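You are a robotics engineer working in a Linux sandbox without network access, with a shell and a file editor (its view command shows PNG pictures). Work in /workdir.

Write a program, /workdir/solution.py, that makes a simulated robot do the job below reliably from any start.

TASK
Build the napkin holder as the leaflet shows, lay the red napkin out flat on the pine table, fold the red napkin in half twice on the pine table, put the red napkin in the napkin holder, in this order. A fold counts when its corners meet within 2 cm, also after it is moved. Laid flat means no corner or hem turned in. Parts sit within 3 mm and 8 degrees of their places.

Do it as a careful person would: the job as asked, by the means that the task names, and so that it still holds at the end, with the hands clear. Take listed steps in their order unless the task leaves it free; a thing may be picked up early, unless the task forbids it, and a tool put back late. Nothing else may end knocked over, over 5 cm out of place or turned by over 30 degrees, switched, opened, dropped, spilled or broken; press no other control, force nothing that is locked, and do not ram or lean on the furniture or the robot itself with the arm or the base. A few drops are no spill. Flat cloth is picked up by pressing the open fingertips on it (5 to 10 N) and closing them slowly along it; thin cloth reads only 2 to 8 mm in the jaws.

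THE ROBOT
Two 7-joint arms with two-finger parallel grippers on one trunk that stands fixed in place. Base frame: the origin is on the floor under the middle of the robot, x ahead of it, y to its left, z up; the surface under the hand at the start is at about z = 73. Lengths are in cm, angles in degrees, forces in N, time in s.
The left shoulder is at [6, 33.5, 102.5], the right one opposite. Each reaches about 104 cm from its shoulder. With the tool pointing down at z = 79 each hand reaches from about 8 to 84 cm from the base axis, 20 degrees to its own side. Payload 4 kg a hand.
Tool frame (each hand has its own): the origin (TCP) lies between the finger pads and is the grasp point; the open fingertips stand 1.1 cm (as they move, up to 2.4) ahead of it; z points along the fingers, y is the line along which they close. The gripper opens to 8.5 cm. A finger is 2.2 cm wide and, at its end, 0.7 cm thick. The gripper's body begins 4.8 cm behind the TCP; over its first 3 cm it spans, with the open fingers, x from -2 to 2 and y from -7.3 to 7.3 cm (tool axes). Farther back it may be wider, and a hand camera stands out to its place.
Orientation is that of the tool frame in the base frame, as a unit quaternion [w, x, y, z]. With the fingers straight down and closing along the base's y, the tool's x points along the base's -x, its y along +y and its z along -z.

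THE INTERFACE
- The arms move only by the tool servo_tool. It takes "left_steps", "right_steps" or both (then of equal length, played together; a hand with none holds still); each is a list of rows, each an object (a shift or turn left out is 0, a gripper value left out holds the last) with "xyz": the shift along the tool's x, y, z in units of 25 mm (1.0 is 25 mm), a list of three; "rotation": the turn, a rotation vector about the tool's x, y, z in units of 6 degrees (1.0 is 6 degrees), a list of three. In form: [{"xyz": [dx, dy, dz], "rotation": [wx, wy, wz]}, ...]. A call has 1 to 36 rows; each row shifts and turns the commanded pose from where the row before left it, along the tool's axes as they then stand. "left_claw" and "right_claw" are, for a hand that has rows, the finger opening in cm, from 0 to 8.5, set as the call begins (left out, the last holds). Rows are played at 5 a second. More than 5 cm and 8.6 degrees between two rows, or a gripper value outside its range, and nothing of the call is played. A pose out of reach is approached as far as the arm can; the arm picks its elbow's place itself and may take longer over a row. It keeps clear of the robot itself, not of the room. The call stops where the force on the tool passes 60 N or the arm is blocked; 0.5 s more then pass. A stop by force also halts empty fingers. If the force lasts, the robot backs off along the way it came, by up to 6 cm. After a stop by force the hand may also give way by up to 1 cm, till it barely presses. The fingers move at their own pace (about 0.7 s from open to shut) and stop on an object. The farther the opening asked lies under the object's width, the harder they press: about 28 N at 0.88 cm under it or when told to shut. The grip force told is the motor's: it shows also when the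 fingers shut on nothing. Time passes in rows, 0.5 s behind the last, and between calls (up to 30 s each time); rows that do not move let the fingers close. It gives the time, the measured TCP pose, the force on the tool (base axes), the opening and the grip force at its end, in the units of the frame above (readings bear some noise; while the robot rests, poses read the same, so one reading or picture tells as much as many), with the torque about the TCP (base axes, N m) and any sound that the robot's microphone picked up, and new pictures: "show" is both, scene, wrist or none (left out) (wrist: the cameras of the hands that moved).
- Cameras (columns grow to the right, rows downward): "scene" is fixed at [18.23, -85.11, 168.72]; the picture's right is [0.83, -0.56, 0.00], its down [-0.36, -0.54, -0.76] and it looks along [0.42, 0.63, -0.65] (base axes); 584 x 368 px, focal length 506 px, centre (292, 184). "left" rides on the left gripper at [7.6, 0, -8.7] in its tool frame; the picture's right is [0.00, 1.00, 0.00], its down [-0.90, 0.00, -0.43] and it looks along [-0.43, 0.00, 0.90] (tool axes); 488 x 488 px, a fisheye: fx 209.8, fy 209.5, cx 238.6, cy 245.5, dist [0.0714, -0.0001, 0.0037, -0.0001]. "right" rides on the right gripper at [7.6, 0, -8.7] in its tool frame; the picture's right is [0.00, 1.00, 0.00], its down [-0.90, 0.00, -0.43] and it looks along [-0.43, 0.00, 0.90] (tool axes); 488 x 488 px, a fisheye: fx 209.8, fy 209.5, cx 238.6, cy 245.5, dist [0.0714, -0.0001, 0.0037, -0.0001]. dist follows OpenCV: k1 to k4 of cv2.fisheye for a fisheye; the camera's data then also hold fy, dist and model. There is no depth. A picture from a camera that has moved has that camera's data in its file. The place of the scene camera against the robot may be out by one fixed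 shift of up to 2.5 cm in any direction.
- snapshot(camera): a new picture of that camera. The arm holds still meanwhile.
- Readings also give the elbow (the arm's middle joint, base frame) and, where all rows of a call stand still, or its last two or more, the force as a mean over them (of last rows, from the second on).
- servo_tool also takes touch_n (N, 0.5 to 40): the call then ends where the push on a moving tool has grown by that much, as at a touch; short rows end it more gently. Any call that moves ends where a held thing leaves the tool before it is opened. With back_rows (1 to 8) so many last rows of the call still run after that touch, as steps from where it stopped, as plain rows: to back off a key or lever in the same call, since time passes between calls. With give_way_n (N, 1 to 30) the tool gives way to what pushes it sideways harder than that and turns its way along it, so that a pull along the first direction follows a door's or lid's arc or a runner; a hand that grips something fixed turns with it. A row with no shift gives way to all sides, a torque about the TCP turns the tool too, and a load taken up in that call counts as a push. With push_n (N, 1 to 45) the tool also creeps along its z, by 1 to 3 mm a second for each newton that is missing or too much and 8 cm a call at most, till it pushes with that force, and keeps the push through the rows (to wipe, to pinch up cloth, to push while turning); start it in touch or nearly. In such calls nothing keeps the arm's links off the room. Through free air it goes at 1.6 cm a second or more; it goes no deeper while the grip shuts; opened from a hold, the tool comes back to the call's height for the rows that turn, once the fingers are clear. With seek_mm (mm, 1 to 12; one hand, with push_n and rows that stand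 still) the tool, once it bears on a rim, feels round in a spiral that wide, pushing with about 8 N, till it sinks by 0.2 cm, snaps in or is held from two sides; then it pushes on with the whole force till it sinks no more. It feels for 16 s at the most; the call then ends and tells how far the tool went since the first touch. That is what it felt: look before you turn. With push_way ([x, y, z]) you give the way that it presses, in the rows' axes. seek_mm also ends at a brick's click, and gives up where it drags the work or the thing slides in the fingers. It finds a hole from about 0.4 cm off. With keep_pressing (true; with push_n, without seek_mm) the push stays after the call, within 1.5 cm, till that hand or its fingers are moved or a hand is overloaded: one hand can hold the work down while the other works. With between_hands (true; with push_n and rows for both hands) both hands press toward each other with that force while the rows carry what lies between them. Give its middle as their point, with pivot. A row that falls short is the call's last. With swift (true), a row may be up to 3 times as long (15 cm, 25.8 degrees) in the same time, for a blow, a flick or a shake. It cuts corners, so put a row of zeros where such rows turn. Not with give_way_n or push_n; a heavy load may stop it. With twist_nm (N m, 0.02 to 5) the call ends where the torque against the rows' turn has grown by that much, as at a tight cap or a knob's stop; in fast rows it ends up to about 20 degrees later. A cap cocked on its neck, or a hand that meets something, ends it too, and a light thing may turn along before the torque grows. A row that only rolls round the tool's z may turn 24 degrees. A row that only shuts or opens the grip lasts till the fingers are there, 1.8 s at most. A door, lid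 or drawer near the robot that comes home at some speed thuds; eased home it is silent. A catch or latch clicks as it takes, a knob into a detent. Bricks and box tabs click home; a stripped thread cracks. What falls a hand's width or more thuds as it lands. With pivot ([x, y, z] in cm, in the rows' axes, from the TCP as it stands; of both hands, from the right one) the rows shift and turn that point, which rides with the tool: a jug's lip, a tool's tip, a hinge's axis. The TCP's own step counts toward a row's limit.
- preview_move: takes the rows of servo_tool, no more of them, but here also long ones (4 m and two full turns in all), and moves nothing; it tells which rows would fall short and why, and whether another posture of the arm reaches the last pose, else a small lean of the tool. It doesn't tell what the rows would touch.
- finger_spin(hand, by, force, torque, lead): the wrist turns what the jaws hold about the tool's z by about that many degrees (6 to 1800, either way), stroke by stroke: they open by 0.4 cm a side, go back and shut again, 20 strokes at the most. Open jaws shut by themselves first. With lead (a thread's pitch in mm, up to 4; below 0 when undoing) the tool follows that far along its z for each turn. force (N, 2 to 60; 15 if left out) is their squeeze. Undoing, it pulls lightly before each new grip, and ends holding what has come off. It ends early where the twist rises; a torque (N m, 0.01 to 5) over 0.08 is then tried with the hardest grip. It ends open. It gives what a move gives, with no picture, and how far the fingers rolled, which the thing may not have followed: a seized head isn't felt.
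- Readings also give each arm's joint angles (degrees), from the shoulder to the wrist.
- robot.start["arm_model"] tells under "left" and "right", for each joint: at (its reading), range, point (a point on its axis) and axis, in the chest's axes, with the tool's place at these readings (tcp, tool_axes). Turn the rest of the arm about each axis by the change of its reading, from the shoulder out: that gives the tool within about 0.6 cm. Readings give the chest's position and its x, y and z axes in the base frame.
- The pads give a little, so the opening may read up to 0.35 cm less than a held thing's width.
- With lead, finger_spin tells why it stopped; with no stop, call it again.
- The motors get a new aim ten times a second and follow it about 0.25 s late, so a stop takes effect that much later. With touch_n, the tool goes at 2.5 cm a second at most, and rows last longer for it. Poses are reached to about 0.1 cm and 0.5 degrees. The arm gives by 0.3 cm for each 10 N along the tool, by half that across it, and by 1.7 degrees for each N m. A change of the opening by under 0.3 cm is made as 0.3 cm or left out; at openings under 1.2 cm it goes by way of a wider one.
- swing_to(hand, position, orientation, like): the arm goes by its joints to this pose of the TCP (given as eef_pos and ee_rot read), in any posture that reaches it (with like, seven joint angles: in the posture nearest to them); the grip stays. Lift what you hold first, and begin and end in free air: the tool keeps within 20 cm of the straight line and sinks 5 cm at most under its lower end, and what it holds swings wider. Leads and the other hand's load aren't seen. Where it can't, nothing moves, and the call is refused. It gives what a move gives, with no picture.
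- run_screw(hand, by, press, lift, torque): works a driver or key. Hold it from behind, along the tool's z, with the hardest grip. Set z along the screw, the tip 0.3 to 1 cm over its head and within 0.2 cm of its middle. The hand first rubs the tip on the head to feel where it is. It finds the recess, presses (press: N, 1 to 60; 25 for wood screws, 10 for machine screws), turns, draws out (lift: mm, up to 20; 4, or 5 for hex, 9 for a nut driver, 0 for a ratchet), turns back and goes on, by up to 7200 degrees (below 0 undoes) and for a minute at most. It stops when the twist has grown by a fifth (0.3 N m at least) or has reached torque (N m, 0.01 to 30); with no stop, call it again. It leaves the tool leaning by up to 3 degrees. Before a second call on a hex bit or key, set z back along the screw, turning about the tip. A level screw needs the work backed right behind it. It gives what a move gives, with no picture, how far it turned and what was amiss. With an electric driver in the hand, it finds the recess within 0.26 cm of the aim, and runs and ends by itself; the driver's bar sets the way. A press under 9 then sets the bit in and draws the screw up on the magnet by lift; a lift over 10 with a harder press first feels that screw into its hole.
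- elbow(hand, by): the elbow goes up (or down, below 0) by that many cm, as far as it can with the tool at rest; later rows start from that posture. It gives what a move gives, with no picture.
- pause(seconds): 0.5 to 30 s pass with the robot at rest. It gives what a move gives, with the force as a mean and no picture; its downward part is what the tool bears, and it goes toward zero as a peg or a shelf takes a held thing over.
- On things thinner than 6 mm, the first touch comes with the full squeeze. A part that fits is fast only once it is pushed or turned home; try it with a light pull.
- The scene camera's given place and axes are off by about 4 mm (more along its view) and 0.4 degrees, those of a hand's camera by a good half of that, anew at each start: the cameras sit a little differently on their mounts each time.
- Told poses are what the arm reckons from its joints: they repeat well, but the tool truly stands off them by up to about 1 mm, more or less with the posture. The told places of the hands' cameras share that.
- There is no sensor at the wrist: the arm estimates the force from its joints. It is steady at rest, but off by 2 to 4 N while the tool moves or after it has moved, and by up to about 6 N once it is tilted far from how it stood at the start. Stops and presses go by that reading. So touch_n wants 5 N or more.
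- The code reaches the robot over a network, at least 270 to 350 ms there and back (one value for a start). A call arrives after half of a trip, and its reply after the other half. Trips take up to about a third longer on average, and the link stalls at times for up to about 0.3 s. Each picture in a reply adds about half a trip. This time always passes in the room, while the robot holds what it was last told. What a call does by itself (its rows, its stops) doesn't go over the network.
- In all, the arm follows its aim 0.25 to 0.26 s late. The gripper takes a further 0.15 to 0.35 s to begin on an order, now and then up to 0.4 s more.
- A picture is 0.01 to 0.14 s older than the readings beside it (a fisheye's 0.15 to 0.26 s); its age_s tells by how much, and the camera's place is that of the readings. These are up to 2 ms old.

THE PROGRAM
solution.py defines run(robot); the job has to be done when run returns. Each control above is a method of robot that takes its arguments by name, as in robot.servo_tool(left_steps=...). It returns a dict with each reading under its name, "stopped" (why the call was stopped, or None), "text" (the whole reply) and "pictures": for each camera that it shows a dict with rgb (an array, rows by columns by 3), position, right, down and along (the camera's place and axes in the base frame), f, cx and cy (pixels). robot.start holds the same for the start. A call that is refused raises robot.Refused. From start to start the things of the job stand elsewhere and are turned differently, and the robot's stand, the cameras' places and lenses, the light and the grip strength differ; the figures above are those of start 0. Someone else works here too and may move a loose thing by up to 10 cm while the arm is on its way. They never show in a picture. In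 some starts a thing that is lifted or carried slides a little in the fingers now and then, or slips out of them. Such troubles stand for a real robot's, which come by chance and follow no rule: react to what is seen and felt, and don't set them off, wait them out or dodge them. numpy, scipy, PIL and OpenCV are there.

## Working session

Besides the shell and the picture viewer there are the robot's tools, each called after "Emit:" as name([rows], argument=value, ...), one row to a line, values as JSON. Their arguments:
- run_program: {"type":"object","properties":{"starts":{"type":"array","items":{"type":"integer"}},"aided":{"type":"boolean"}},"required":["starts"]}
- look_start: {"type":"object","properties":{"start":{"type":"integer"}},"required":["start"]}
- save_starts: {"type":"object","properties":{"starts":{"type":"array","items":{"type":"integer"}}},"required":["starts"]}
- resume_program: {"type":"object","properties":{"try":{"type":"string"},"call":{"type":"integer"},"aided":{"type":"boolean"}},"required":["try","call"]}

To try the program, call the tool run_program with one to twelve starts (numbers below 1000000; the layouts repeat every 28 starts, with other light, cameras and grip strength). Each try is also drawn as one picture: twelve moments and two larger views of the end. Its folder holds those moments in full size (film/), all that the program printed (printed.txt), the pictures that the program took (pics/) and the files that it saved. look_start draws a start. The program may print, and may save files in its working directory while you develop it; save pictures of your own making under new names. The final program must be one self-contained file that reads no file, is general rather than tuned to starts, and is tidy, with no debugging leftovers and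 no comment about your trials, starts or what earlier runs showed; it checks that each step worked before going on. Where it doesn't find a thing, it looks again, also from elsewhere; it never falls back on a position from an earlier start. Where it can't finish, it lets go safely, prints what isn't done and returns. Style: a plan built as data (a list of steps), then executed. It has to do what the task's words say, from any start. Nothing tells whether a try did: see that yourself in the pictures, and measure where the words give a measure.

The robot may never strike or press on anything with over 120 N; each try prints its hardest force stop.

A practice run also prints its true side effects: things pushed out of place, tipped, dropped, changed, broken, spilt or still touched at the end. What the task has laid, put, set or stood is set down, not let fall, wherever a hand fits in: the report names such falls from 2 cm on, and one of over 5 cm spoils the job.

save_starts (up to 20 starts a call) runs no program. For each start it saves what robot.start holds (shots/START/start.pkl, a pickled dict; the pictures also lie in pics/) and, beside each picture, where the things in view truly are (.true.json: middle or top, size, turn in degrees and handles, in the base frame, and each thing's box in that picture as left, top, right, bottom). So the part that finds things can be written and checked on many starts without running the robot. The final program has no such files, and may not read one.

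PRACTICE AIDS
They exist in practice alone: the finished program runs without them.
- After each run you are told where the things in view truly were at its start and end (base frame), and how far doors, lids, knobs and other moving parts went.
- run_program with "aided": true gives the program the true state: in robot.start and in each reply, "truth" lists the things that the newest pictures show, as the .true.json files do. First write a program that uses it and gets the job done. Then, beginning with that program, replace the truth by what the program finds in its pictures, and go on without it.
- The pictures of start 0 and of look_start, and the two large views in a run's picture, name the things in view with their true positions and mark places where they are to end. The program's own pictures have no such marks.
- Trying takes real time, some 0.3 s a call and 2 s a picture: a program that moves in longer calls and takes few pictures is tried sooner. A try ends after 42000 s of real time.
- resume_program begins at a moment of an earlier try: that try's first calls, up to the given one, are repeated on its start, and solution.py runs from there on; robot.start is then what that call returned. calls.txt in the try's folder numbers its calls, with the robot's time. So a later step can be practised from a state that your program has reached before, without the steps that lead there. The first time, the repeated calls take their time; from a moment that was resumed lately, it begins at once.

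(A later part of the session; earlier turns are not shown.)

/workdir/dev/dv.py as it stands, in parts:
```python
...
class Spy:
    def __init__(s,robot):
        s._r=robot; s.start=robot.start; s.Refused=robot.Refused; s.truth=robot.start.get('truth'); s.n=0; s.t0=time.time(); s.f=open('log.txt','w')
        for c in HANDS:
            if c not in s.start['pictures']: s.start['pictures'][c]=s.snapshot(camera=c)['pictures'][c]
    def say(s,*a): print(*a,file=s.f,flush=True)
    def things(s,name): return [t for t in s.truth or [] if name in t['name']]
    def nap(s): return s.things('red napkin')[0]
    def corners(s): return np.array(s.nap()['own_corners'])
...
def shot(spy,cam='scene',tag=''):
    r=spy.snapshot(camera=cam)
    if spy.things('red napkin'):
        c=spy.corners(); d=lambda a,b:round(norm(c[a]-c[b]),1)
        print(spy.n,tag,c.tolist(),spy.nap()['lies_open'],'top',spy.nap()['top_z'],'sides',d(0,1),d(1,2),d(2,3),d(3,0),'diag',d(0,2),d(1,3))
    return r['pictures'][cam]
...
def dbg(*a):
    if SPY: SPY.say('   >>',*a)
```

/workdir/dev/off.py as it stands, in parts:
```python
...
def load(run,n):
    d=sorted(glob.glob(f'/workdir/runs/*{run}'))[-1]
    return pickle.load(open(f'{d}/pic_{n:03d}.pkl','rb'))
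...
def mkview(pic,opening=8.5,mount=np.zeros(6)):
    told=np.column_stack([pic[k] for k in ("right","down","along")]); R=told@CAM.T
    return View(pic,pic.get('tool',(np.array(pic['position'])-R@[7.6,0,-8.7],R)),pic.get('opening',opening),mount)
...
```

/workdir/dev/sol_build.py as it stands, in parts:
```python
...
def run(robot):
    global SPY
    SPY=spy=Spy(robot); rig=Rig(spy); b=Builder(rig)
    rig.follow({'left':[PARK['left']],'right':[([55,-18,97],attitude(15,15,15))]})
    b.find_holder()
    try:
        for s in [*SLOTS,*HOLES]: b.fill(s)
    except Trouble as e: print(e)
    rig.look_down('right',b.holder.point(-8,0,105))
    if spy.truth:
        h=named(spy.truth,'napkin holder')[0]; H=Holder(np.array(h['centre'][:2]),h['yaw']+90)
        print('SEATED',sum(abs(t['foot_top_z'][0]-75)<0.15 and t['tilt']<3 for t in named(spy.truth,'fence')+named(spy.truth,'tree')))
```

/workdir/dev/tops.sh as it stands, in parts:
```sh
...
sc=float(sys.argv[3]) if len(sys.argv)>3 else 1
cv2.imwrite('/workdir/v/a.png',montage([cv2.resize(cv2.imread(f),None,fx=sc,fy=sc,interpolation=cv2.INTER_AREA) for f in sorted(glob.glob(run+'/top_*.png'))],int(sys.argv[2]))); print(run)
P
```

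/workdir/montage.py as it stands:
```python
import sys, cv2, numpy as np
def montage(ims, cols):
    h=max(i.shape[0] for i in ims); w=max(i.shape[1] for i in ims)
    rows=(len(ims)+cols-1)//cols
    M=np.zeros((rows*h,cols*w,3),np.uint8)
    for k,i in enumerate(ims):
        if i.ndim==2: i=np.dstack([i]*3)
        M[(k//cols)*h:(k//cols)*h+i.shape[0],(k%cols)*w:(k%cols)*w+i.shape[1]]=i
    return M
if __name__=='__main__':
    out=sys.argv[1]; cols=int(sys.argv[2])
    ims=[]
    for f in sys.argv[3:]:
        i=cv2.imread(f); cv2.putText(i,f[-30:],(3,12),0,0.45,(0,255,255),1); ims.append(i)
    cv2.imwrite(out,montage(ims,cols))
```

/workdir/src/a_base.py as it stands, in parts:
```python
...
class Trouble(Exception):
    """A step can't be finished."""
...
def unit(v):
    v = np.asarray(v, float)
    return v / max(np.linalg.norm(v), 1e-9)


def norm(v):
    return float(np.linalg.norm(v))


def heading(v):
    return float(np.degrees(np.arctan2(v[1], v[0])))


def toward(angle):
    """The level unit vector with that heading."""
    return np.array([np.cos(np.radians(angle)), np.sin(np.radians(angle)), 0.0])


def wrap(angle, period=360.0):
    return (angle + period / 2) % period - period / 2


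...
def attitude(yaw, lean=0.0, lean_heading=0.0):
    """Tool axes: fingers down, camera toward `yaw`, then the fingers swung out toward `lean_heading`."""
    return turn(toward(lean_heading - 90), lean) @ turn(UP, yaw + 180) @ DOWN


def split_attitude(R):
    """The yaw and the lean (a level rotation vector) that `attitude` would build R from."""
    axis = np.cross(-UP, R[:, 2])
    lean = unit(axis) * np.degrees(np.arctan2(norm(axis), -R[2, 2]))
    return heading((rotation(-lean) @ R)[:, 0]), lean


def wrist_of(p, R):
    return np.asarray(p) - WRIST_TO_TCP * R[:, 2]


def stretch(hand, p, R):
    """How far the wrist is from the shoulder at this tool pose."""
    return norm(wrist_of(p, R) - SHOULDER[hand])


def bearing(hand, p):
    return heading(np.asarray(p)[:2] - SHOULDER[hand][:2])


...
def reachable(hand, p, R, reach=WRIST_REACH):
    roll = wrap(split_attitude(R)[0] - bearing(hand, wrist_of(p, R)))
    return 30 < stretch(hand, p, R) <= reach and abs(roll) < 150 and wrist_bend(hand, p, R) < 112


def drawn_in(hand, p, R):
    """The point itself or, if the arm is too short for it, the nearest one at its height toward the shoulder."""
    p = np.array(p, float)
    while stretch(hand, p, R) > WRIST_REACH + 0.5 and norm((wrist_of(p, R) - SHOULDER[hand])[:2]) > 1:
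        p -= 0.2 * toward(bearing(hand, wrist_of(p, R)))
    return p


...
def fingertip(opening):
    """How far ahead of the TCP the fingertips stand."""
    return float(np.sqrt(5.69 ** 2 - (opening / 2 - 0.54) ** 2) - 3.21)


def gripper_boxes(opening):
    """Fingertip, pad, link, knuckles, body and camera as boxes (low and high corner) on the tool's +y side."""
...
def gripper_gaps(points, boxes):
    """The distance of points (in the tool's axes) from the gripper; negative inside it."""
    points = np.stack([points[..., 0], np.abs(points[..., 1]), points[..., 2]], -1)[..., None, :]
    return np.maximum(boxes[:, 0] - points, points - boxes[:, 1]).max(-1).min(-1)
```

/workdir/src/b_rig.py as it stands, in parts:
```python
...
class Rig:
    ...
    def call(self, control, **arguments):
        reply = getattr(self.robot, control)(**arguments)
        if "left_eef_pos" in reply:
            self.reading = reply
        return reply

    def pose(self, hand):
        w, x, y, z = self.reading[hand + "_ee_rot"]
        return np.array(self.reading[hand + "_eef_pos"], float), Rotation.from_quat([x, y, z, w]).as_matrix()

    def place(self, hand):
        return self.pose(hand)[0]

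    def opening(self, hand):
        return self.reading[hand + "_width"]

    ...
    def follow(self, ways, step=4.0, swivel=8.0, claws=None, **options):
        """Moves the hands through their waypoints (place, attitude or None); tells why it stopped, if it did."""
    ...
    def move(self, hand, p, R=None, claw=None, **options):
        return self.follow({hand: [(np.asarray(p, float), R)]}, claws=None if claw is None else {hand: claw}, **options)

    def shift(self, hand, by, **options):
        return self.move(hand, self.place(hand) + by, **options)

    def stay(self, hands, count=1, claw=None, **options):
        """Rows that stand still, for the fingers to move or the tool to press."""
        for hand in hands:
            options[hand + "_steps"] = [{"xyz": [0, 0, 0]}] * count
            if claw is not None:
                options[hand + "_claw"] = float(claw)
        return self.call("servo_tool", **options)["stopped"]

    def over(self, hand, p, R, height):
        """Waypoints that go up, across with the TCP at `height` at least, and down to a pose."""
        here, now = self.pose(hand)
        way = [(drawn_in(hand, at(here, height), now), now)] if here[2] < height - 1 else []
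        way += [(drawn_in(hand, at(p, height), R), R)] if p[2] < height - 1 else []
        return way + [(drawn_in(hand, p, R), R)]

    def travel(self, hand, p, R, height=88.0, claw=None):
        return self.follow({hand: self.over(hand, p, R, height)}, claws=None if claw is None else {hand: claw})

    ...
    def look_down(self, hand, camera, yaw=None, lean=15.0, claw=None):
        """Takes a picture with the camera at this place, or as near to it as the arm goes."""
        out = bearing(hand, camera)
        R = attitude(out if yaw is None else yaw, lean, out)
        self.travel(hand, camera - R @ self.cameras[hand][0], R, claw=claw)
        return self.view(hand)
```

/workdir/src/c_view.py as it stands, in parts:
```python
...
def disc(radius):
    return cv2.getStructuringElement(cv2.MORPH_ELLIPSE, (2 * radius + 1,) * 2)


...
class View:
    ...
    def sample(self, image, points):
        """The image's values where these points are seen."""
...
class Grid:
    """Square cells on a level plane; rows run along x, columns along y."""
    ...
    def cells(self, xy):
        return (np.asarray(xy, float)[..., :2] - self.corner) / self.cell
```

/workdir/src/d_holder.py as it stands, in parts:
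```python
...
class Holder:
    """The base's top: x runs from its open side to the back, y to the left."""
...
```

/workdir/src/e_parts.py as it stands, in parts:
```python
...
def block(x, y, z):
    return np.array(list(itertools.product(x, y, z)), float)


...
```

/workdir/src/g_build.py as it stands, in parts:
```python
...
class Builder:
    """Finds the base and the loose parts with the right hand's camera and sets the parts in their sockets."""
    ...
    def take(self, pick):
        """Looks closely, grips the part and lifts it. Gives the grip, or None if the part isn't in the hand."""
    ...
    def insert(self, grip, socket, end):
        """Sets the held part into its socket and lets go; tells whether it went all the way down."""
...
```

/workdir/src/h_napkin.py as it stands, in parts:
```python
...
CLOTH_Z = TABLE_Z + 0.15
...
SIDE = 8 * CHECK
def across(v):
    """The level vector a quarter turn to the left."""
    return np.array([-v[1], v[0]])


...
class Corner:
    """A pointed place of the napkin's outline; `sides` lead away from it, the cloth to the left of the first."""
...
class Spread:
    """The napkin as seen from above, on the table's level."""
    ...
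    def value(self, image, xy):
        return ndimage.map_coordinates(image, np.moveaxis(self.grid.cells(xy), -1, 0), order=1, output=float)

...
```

View /workdir/v/a.png

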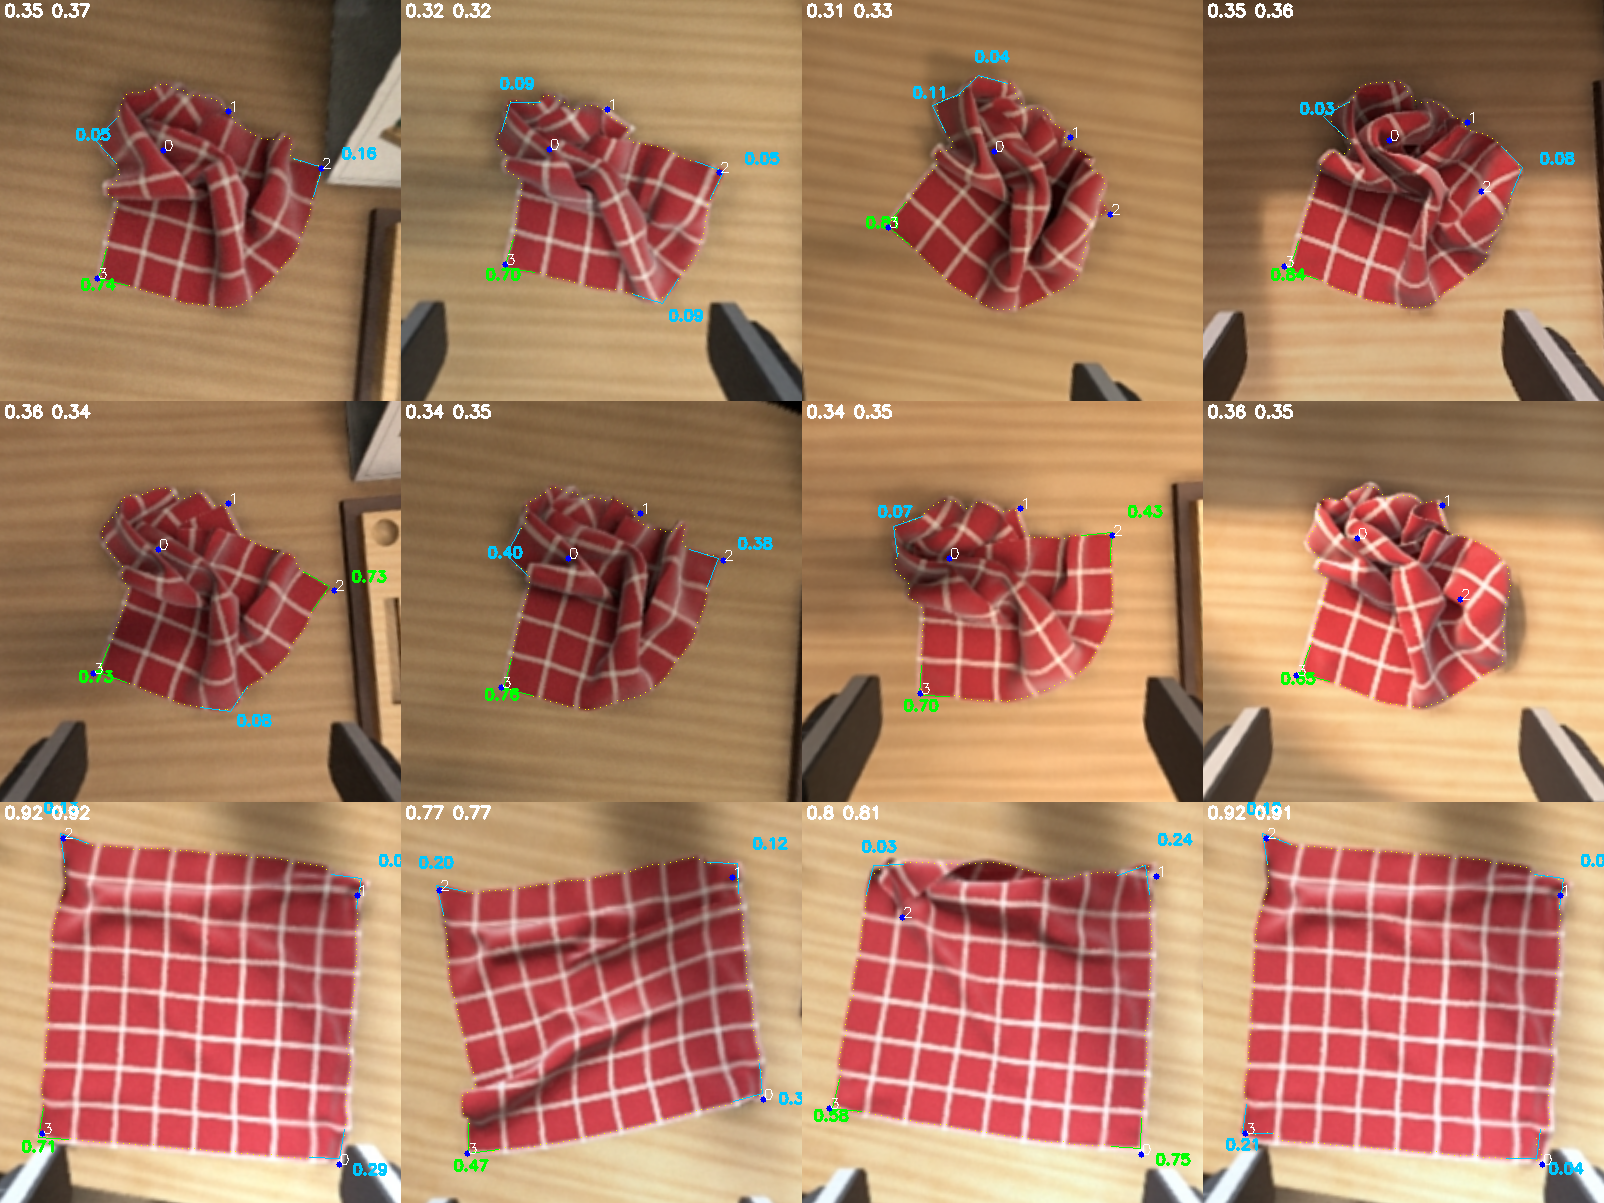

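```bash
cd /workdir; cat >> src/h_napkin.py <<'E'

    def hems(self):
        """Places along the outline, as straight `Corner`s, scored by how much they look like a flat hem."""
        along, inward = np.meshgrid(np.arange(-2.5, 2.6, 0.1), np.arange(0.6, 4.8, 0.1), indexing="ij")
        for index in range(0, len(self.outline), 15):
            run = self.outline.take(index + np.arange(-20, 21), 0, mode="wrap")
            way = unit(run[-1] - run[0])
            hem = Corner(run[20], np.array([way, across(way)]))
            lines = self.value(self.lines, hem.point(along[..., None], inward[..., None]))
            rung = ndimage.maximum_filter1d(lines[:, :24], 4, axis=0).mean(1).max()
            rail = ndimage.maximum_filter1d(lines[:, 26:], 4, axis=1).mean(0).max()
            bend = np.abs((run - run.mean(0)) @ across(way)).max()
            hem.plain = rung * rail * np.exp(-5 * max(lines[:, :24].mean() - 0.15, 0) - (bend / 0.5) ** 2)
            yield hem
E
cat > src/i_cloth.py <<'E'


# ---------------------------------------------------------------- handling cloth

PINCH = 3.5
WORK_MIDDLE = (-21.0, 37.0)
NEAR_ROW, FAR_ROW = -36.0, -4.0


@dataclass(eq=False)
class Hold:
    """A place to pinch: the line along which the fingers close there, and the way in which the cloth leads off."""
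    point: np.ndarray
    closing: np.ndarray
    inward: np.ndarray
    worth: float = 0.0
    corner: bool = False


def touching(xy, R, opening, z=TABLE_Z):
    """The TCP's place at which the lowest edge of the fingertips touches a level at this point."""
    low = fingertip(opening) * R[:, 2] - 1.1 * np.clip(R[2, 0] / 0.15, -1, 1) * R[:, 0]
    tips = block((-1.1, 1.1), (-opening / 2 - 0.7, opening / 2 + 0.7), [fingertip(opening)]) @ R.T
    return at(np.asarray(xy)[:2] - low[:2], z - tips[:, 2].min())


def gripper_points(p, R, opening):
    boxes = [block(*(np.linspace(low, high, 4) for low, high in box.T)) for box in gripper_boxes(opening)]
    points = np.concatenate(boxes)
    return np.r_[points, points * (1, -1, 1)] @ R.T + p


def downward(R):
    return (-UP @ R).tolist()


class Hands:
    """Pinching, pressing and dragging cloth on the table beside the holder."""

    def __init__(self, rig, builder):
        self.rig, self.builder = rig, builder

    @property
    def table(self):
        return self.builder.frame

    def spot(self, u, v):
        return self.table.point(u, v)[:2]

    def way(self, angle):
        return toward(self.table.yaw + angle)[:2]

    def stands(self, hand, xy, closing, opening=PINCH, z=TABLE_Z):
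        """(cost, place, attitude) for either way round to set both fingertips down at a point, where in reach."""
        obstacles, found = self.builder.obstacles(), []
        obstacles = obstacles[np.linalg.norm(obstacles[:, :2] - xy, axis=1) < 32]
        for yaw in heading(closing) + np.array([-90, 90]):
            for lean in sorted(range(-25, 46, 5), key=abs):
                R = attitude(yaw, lean, yaw)
                p = touching(xy, R, opening, z)
                room = gripper_gaps((obstacles - p) @ R, gripper_boxes(opening)).min(initial=9)
                if room > 0.6 and all(reachable(hand, p + lift * UP, R, WRIST_REACH - 0.7) for lift in (0, 3)):
                    found.append(((lean / 25) ** 2 + (wrap(yaw - bearing(hand, p)) / 90) ** 2, p, R))
                    break
        return sorted(found, key=lambda stand: stand[0])

    @staticmethod
    def apart(left, right, opening=PINCH):
        """Whether the hands keep clear of each other at these poses, with the arms uncrossed."""
        gap = gripper_gaps((gripper_points(*left, opening) - right[0]) @ right[1], gripper_boxes(opening)).min()
        order = wrap(bearing("right", wrist_of(*left)) - bearing("right", wrist_of(*right)))
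        beyond = norm((wrist_of(*left) - SHOULDER["right"])[:2]) - norm((wrist_of(*right) - SHOULDER["right"])[:2])
        return gap > 2.5 and (order > 5 or beyond > 15 and order > -14)

    def press(self, hand, p, R, opening, force):
        """Sets the fingertips down where `touching` has put them, and presses."""
        self.rig.follow({hand: self.rig.over(hand, p + 4 * UP, R, 86.0)}, claws={hand: opening})
        self.rig.move(hand, p + 0.7 * UP, R, step=1.5)
        self.rig.stay([hand], 5, push_n=force, push_way=downward(R))

    def drag(self, hand, by, force=6.0, step=1.0):
        self.rig.shift(hand, at(by, 0), step=step, push_n=force, push_way=downward(self.rig.pose(hand)[1]))

    def pinch(self, hand, p, R, opening=PINCH):
        self.press(hand, p, R, opening, 7.0)
        self.rig.stay([hand], 4, claw=0, push_n=7.0, push_way=downward(R))
        self.rig.shift(hand, 1.0 * UP, step=1)
        return self.has_cloth(hand)

    def has_cloth(self, hand):
        return self.rig.opening(hand) > 0.07

    def rise(self, hands, by=8.0):
        poses = {hand: self.rig.pose(hand) for hand in hands}
        self.rig.follow({hand: [(p + 2 * UP, R), (drawn_in(hand, p + by * UP, R), R)] for hand, (p, R) in poses.items()},
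                        step=2.5)

    def release(self, hands, opening=PINCH, smooth=True):
        """Opens the fingers, on the table if the pinch is to be smoothed out, and lifts them off."""
        for hand in hands if smooth else ():
            way = downward(self.rig.pose(hand)[1])
            self.rig.stay([hand], 4, push_n=5.0, push_way=way)
            self.rig.stay([hand], 4, claw=opening, push_n=5.0, push_way=way)
        if not smooth:
            self.rig.stay(hands, 4, claw=opening)
        self.rise(hands)

    def look(self, around=None, z=CLOTH_Z):
        """The napkin, seen whole by the left hand's camera, with the right hand out of the way."""
        rig = self.rig
        aside = drawn_in("right", self.table.point(-24, -4, 98), attitude(15, 10, 15))
        if norm(rig.place("right") - aside) > 2:
            rig.travel("right", aside, attitude(15, 10, 15), height=92)
        spots = [self.spot(*place) for place in (WORK_MIDDLE, (8, 34), (-20, 10), (20, 40))]
        spots = ([] if around is None else [around]) + spots
        for _ in range(7):
            middle = spots.pop(0)
            view = rig.look_down("left", at(middle + self.way(0) * 1.0, 111), self.table.yaw, lean=20, claw=WIDE)
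            spread = Spread([view], middle, z)
            dbg_look(spread, view)
            if spread.in_full_view and norm(spread.middle - middle) < 12:
                return spread
            spots = [spread.middle] + spots if spread.area > 30 else spots + [middle]
        raise Trouble("the napkin isn't to be seen")


class Spreader(Hands):
    """Opens the crumpled napkin by lifting it at two places and laying it down taut."""

    def holds(self, spread, fine):
        found = []
        for corner in spread.points:
            inward = unit(corner.sides.sum(0))
            for k in (0, 1):
                inset = ((2.3, 1.5), (1.5, 2.3))[k] if fine else ((3.2, 2.4), (2.4, 3.2))[k]
                point = corner.point(*inset) if corner.plain > 0.1 else corner.tip + 3 * inward
                found.append(Hold(point, corner.sides[k], inward, 0.2 + 2 * corner.plain, corner.plain > 0.25))
        for hem in [] if fine else spread.hems():
            found.append(Hold(hem.point(0, 2.0), hem.sides[0], hem.sides[1], 0.8 * hem.plain))
        return [hold for hold in found if all(spread.value(spread.cloth, hold.point[None] + side * 1.5 * hold.closing) > 0.5
                                              for side in (-1, 1))]

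    def pairs(self, spread, fine):
        """Pairs of holds for the left and the right hand, the most promising first."""
        def promise(pair):
            span = pair[0].point - pair[1].point
            offsets = (spread.outline - pair[1].point) @ across(unit(span))
            overhang = min(offsets.max(), -offsets.min())
            square = sum(abs(hold.closing @ unit(span)) for hold in pair)
            return (pair[0].worth + pair[1].worth + min(norm(span), 24) / 12 - max(norm(span) - 28.5, 0) / 2
                    - overhang / 12 + square * (1.0 if fine else 0.1))

        pairs = [pair for pair in itertools.permutations(self.holds(spread, fine), 2)
                 if norm(pair[0].point - pair[1].point) > 12 and unit(pair[0].point - pair[1].point) @ self.way(70) > -0.2]
        return sorted(((promise(pair), pair) for pair in pairs), key=lambda item: -item[0])

    def plan_pair(self, spread, pair):
        """For each hand its pose at the hold and its yaw when the napkin is laid; and the way in which it trails."""
        span = unit(pair[0].point - pair[1].point)
        side = np.sign((spread.middle - pair[1].point) @ -across(span))
        trail, options = side * self.way(0), []
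        for hand, hold, toward_other in zip(HANDS, pair, (self.way(-90), self.way(90))):
            spin = wrap(heading(trail + hold.corner * toward_other) - heading(hold.inward))
            middle = bearing(hand, self.spot(*WORK_MIDDLE) - 13 * toward_other)
            options.append([])
            for cost, p, R in self.stands(hand, hold.point, hold.closing):
                yaw = split_attitude(R)[0]
                roll = wrap(yaw - middle) + spin
                options[-1].append((cost + (roll / 90) ** 2, (p, R), middle + np.clip(roll, -125, 125)))
        plans = [(left[0] + right[0], dict(zip(HANDS, (left[1:], right[1:]))))
                 for left, right in itertools.product(*options) if self.apart(left[1], right[1])]
        return (min(plans, key=lambda plan: plan[0])[1], side) if plans else None

    def fetch(self, spread):
        """Slides the napkin to where both hands reach it."""
        by = self.spot(*WORK_MIDDLE) - spread.middle
        inner = spread.grid.xy(np.argwhere(cv2.erode(spread.cloth, disc(22)))[::25])
        corners = [corner.point(3.5, 3.5) for corner in spread.points if corner.plain > 0.4]
        ahead = [point for point in corners if unit(point - spread.middle) @ unit(by) > 0.3]
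        for point in ahead + sorted(inner, key=lambda point: 2 * abs((point - spread.middle) @ across(by)) - point @ by):
            for _, p, R in self.stands("left", point, across(toward(bearing("left", point))), 0.0):
                if reachable("left", p + at(by, 0), R):
                    self.press("left", p, R, 0.0, 6.0)
                    self.drag("left", by, step=1.8)
                    self.rise(["left"])
                    return
        raise Trouble("the napkin is out of reach")

    def line(self, u, z, width, yaws):
        """Poses for both hands across the table, their fingertips `width` apart."""
        poses = {}
        for hand, side in zip(HANDS, (1, -1)):
            xy = self.spot(u, WORK_MIDDLE[1] + side * width / 2)
            for lean in range(0, 64, 2):
                R = attitude(yaws[hand], lean, bearing(hand, xy))
                poses[hand] = (at(xy, z) - fingertip(0) * R[:, 2], R)
                if stretch(hand, *poses[hand]) < WRIST_REACH - 2:
                    break
        return poses

    def span(self):
        left, right = (p + fingertip(0) * R[:, 2] for p, R in map(self.rig.pose, HANDS))
        return norm(left - right)

    def go(self, *stages, **options):
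        return self.rig.follow({hand: [stage[hand] for stage in stages] for hand in HANDS}, **options)

    def lay_from(self, plan, side):
        """Pinches the napkin with both hands, lifts it, pulls it taut and lays it down."""
        rig, yaws = self.rig, {hand: yaw for hand, (_, yaw) in plan.items()}
        if not all(self.pinch(hand, *plan[hand][0]) for hand in HANDS):
            self.release(HANDS, smooth=False)
            return
        width, first, last = self.span() - 1.0, *((7.0, NEAR_ROW + 1.5) if side > 0 else (-42.0, FAR_ROW))
        self.rise(HANDS, 10)
        self.go(self.line(WORK_MIDDLE[0], 108, max(width, 16), yaws), step=2.5)
        self.go(self.line(WORK_MIDDLE[0], 108, 44, yaws), step=0.5, touch_n=6)
        width = self.span() - 1.2
        dbg('taut at', round(width, 1), [rig.opening(hand) for hand in HANDS])
        self.go(self.line(WORK_MIDDLE[0], 108, width, yaws), self.line(first, 108, width, yaws), step=2.5)
        rig.stay(HANDS, 4)
        ends = self.line(last, TABLE_Z + 0.6, width, yaws)
        smooth = {hand: [(p + 0.5 * UP, R) for _, p, R in self.stands(hand, self.spot(last, WORK_MIDDLE[1] + way * width / 2), toward(yaws[hand] + 90))
                         if abs(wrap(split_attitude(R)[0] - yaws[hand])) < 5] for hand, way in zip(HANDS, (1, -1))}
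        ends.update({hand: poses[0] for hand, poses in smooth.items() if poses})
        self.go(*(self.line(first + (last - first) * share, z, width, yaws)
                  for share, z in ((0.1, 103), (0.45, 90), (0.85, 76.5))), ends, step=2.0)
        for hand in HANDS:
            self.release([hand], smooth=bool(smooth[hand]))

    def spread_once(self, spread):
        fine = spread.area > 0.7 * SIDE ** 2
        pairs = self.pairs(spread, fine)
        far = norm(spread.middle - self.spot(*WORK_MIDDLE)) > 10
        for promise, pair in pairs[:60]:
            if far and promise < pairs[0][0] - 0.2:
                break
            if plan := self.plan_pair(spread, pair):
                dbg('pair', round(promise, 2), round(pairs[0][0], 2), [(np.round(h.point, 1).tolist(), round(h.worth, 2)) for h in pair], plan[1], fine)
                dbg_pair(pair)
                return self.lay_from(*plan)
        self.fetch(spread)
E
cat >> dev/dv.py <<'E'
def top(v,mid,half=24,cell=0.1,z=73.1):
    return np.clip(v.sample(v.rgb,Grid(mid,half,cell).points(z)),0,255).astype(np.uint8)[::-1,::-1,::-1].copy()
def _P(xy): return tuple(int(round(x)) for x in (LAST['n']-LAST['g'].cells(xy))[::-1])
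LAST={}
def draw(sp,v,half=24,mid=None,truth=None,tag=''):
    mid=sp.middle if mid is None else mid
    g=Grid(mid,half,0.125); im=top(v,mid,half,0.125); LAST.update(g=g,n=g.shape[0]-1,im=im); P=_P
    for c in sp.points:
        col=(0,255,0) if c.plain>0.4 else (255,200,0)
        if c.plain>0.08: cv2.putText(im,f'{c.plain:.2f}',P(c.point(-2,-2)),0,0.45,col,1)
    for k,c in enumerate(truth if truth is not None else []): cv2.circle(im,P(c),2,(255,0,0),-1); cv2.putText(im,str(k),P(c),0,0.45,(255,255,255),1)
    cv2.putText(im,f'{tag} {sp.area/SIDE**2:.2f}',(4,16),0,0.55,(255,255,255),2)
    return im
def dbg_look(sp,v):
    if not SPY or sp.area<30: return
    t=SPY.things('red napkin'); c=SPY.corners() if t else None
    im=draw(sp,v,truth=c,tag=f"{SPY.n} {t[0]['lies_open'] if t else ''}"); LAST['f']=f'top_{SPY.n:03d}.png'; cv2.imwrite(LAST['f'],im)
    if t:
        d=lambda a,b:round(norm(c[a]-c[b]),1)
        dbg('look',c.tolist(),t[0]['lies_open'],'top',t[0]['top_z'],'sides',d(0,1),d(1,2),d(2,3),d(3,0),'diag',d(0,2),d(1,3))
def dbg_pair(pair):
    if not SPY: return
    for h in pair: cv2.line(LAST['im'],_P(h.point-1.75*h.closing),_P(h.point+1.75*h.closing),(0,255,255),2)
    cv2.imwrite(LAST['f'],LAST['im'])
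def dev_builder(rig,spy,built=False):
    b=Builder(rig); rig.call('snapshot',camera='scene'); h=[t for t in spy.truth if t['name']=='napkin holder' and 'centre' in t][0]
    b.holder=b.frame=Holder(np.array(h['centre'][:2]),h['yaw']+90)
    b.filled=[*SLOTS,*HOLES]
    return b
E
cat > dev/cl.py <<'E'
exec(open('/workdir/dev/off.py').read())
E
cat > solution.py <<'E'
exec(open('/workdir/dev/off.py').read())
def run(robot):
    global SPY
    SPY=spy=Spy(robot); rig=Rig(spy); b=dev_builder(rig,spy)
    rig.follow({'left':[PARK['left']],'right':[([50,-15,99],attitude(15,15,15))]})
    s=Spreader(rig,b)
    sp=s.look(s.spot(8,34))
    for k in range(4):
        s.spread_once(sp); sp=s.look()
E
cat > dev/rows.sh <<'E'
#!/bin/bash
# rows.sh RUNPREFIX [scale] [max cols] [skip]: one row of top pictures a start
rm -f /workdir/v/a.png; python - "$@" <<'P'
import sys,glob,cv2,numpy as np
sys.path.insert(0,'/workdir'); from montage import montage
pre=sys.argv[1] if sys.argv[1]!='last' else sorted(glob.glob('/workdir/runs/*'))[-1].split('/')[-1][:3]
sc=float(sys.argv[2]) if len(sys.argv)>2 else 1; mx=int(sys.argv[3]) if len(sys.argv)>3 else 8; skip=int(sys.argv[4]) if len(sys.argv)>4 else 0
rows=[]
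for run in sorted(glob.glob(f'/workdir/runs/{pre}*')):
    fs=sorted(glob.glob(run+'/top_*.png')); fs=fs[skip:skip+mx] if skip>=0 else fs[-mx:]
    r=[cv2.resize(cv2.imread(f),None,fx=sc,fy=sc,interpolation=cv2.INTER_AREA) for f in fs]
    if r: cv2.putText(r[0],run.split('start')[-1],(4,r[0].shape[0]-6),0,0.6,(0,255,255),2); rows.append(r)
n=max(map(len,rows)); cv2.imwrite('/workdir/v/a.png',montage([im for r in rows for im in r+[np.zeros_like(r[0])]*(n-len(r))],n)); print(pre)
P
E
chmod +x dev/rows.sh
cat > dev/t_n2.py <<'E'
exec(open('/workdir/dev/off.py').read())
for run,n in [(f'015_start{s}',1) for s in (2,7,22,25)]+[('023_start0',4),('010_start0',2)]:
    pics,t=load(run,n); v=mkview(pics['left']); nap=[x for x in t if 'red napkin' in x['name']][0]
    b=Builder(None); b.holder=b.frame=Holder(np.array([68,-4.]),-3); b.filled=[*SLOTS,*HOLES]; s=Spreader(None,b)
    t0=time.time(); sp=Spread([v],nap['centre'][:2]); ps=s.pairs(sp,sp.area>700)
    print(run,len(ps),[(round(a,2),np.round([h.point for h in p]).tolist(),s.plan_pair(sp,p) is not None) for a,p in ps[:3]],round(time.time()-t0,1))
E
python dev/t_n2.py
```

```text
015_start2 1139 [(np.float64(3.06), [[78.0, 33.0], [85.0, 18.0]], False), (np.float64(3.01), [[78.0, 33.0], [86.0, 18.0]], False), (np.float64(3.0), [[79.0, 34.0], [85.0, 18.0]], False)] 0.8
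015_start7 977 [(np.float64(3.06), [[72.0, 32.0], [84.0, 27.0]], False), (np.float64(3.06), [[84.0, 27.0], [72.0, 32.0]], False), (np.float64(2.99), [[73.0, 32.0], [85.0, 26.0]], False)] 0.7
015_start22 1035 [(np.float64(3.67), [[93.0, 28.0], [81.0, 29.0]], False), (np.float64(3.66), [[80.0, 28.0], [89.0, 14.0]], False), (np.float64(3.62), [[93.0, 28.0], [80.0, 28.0]], False)] 0.7
015_start25 1000 [(np.float64(3.57), [[59.0, 36.0], [69.0, 23.0]], True), (np.float64(3.52), [[60.0, 37.0], [69.0, 23.0]], True), (np.float64(3.51), [[59.0, 36.0], [70.0, 23.0]], False)] 0.7
023_start0 24 [(np.float64(6.24), [[43.0, 45.0], [41.0, 19.0]], True), (np.float64(5.89), [[70.0, 43.0], [44.0, 45.0]], True), (np.float64(5.31), [[43.0, 45.0], [42.0, 18.0]], True)] 0.4
010_start0 24 [(np.float64(6.9), [[48.0, 45.0], [45.0, 19.0]], True), (np.float64(6.13), [[68.0, 18.0], [45.0, 18.0]], True), (np.float64(5.95), [[49.0, 46.0], [45.0, 19.0]], True)] 0.4
```

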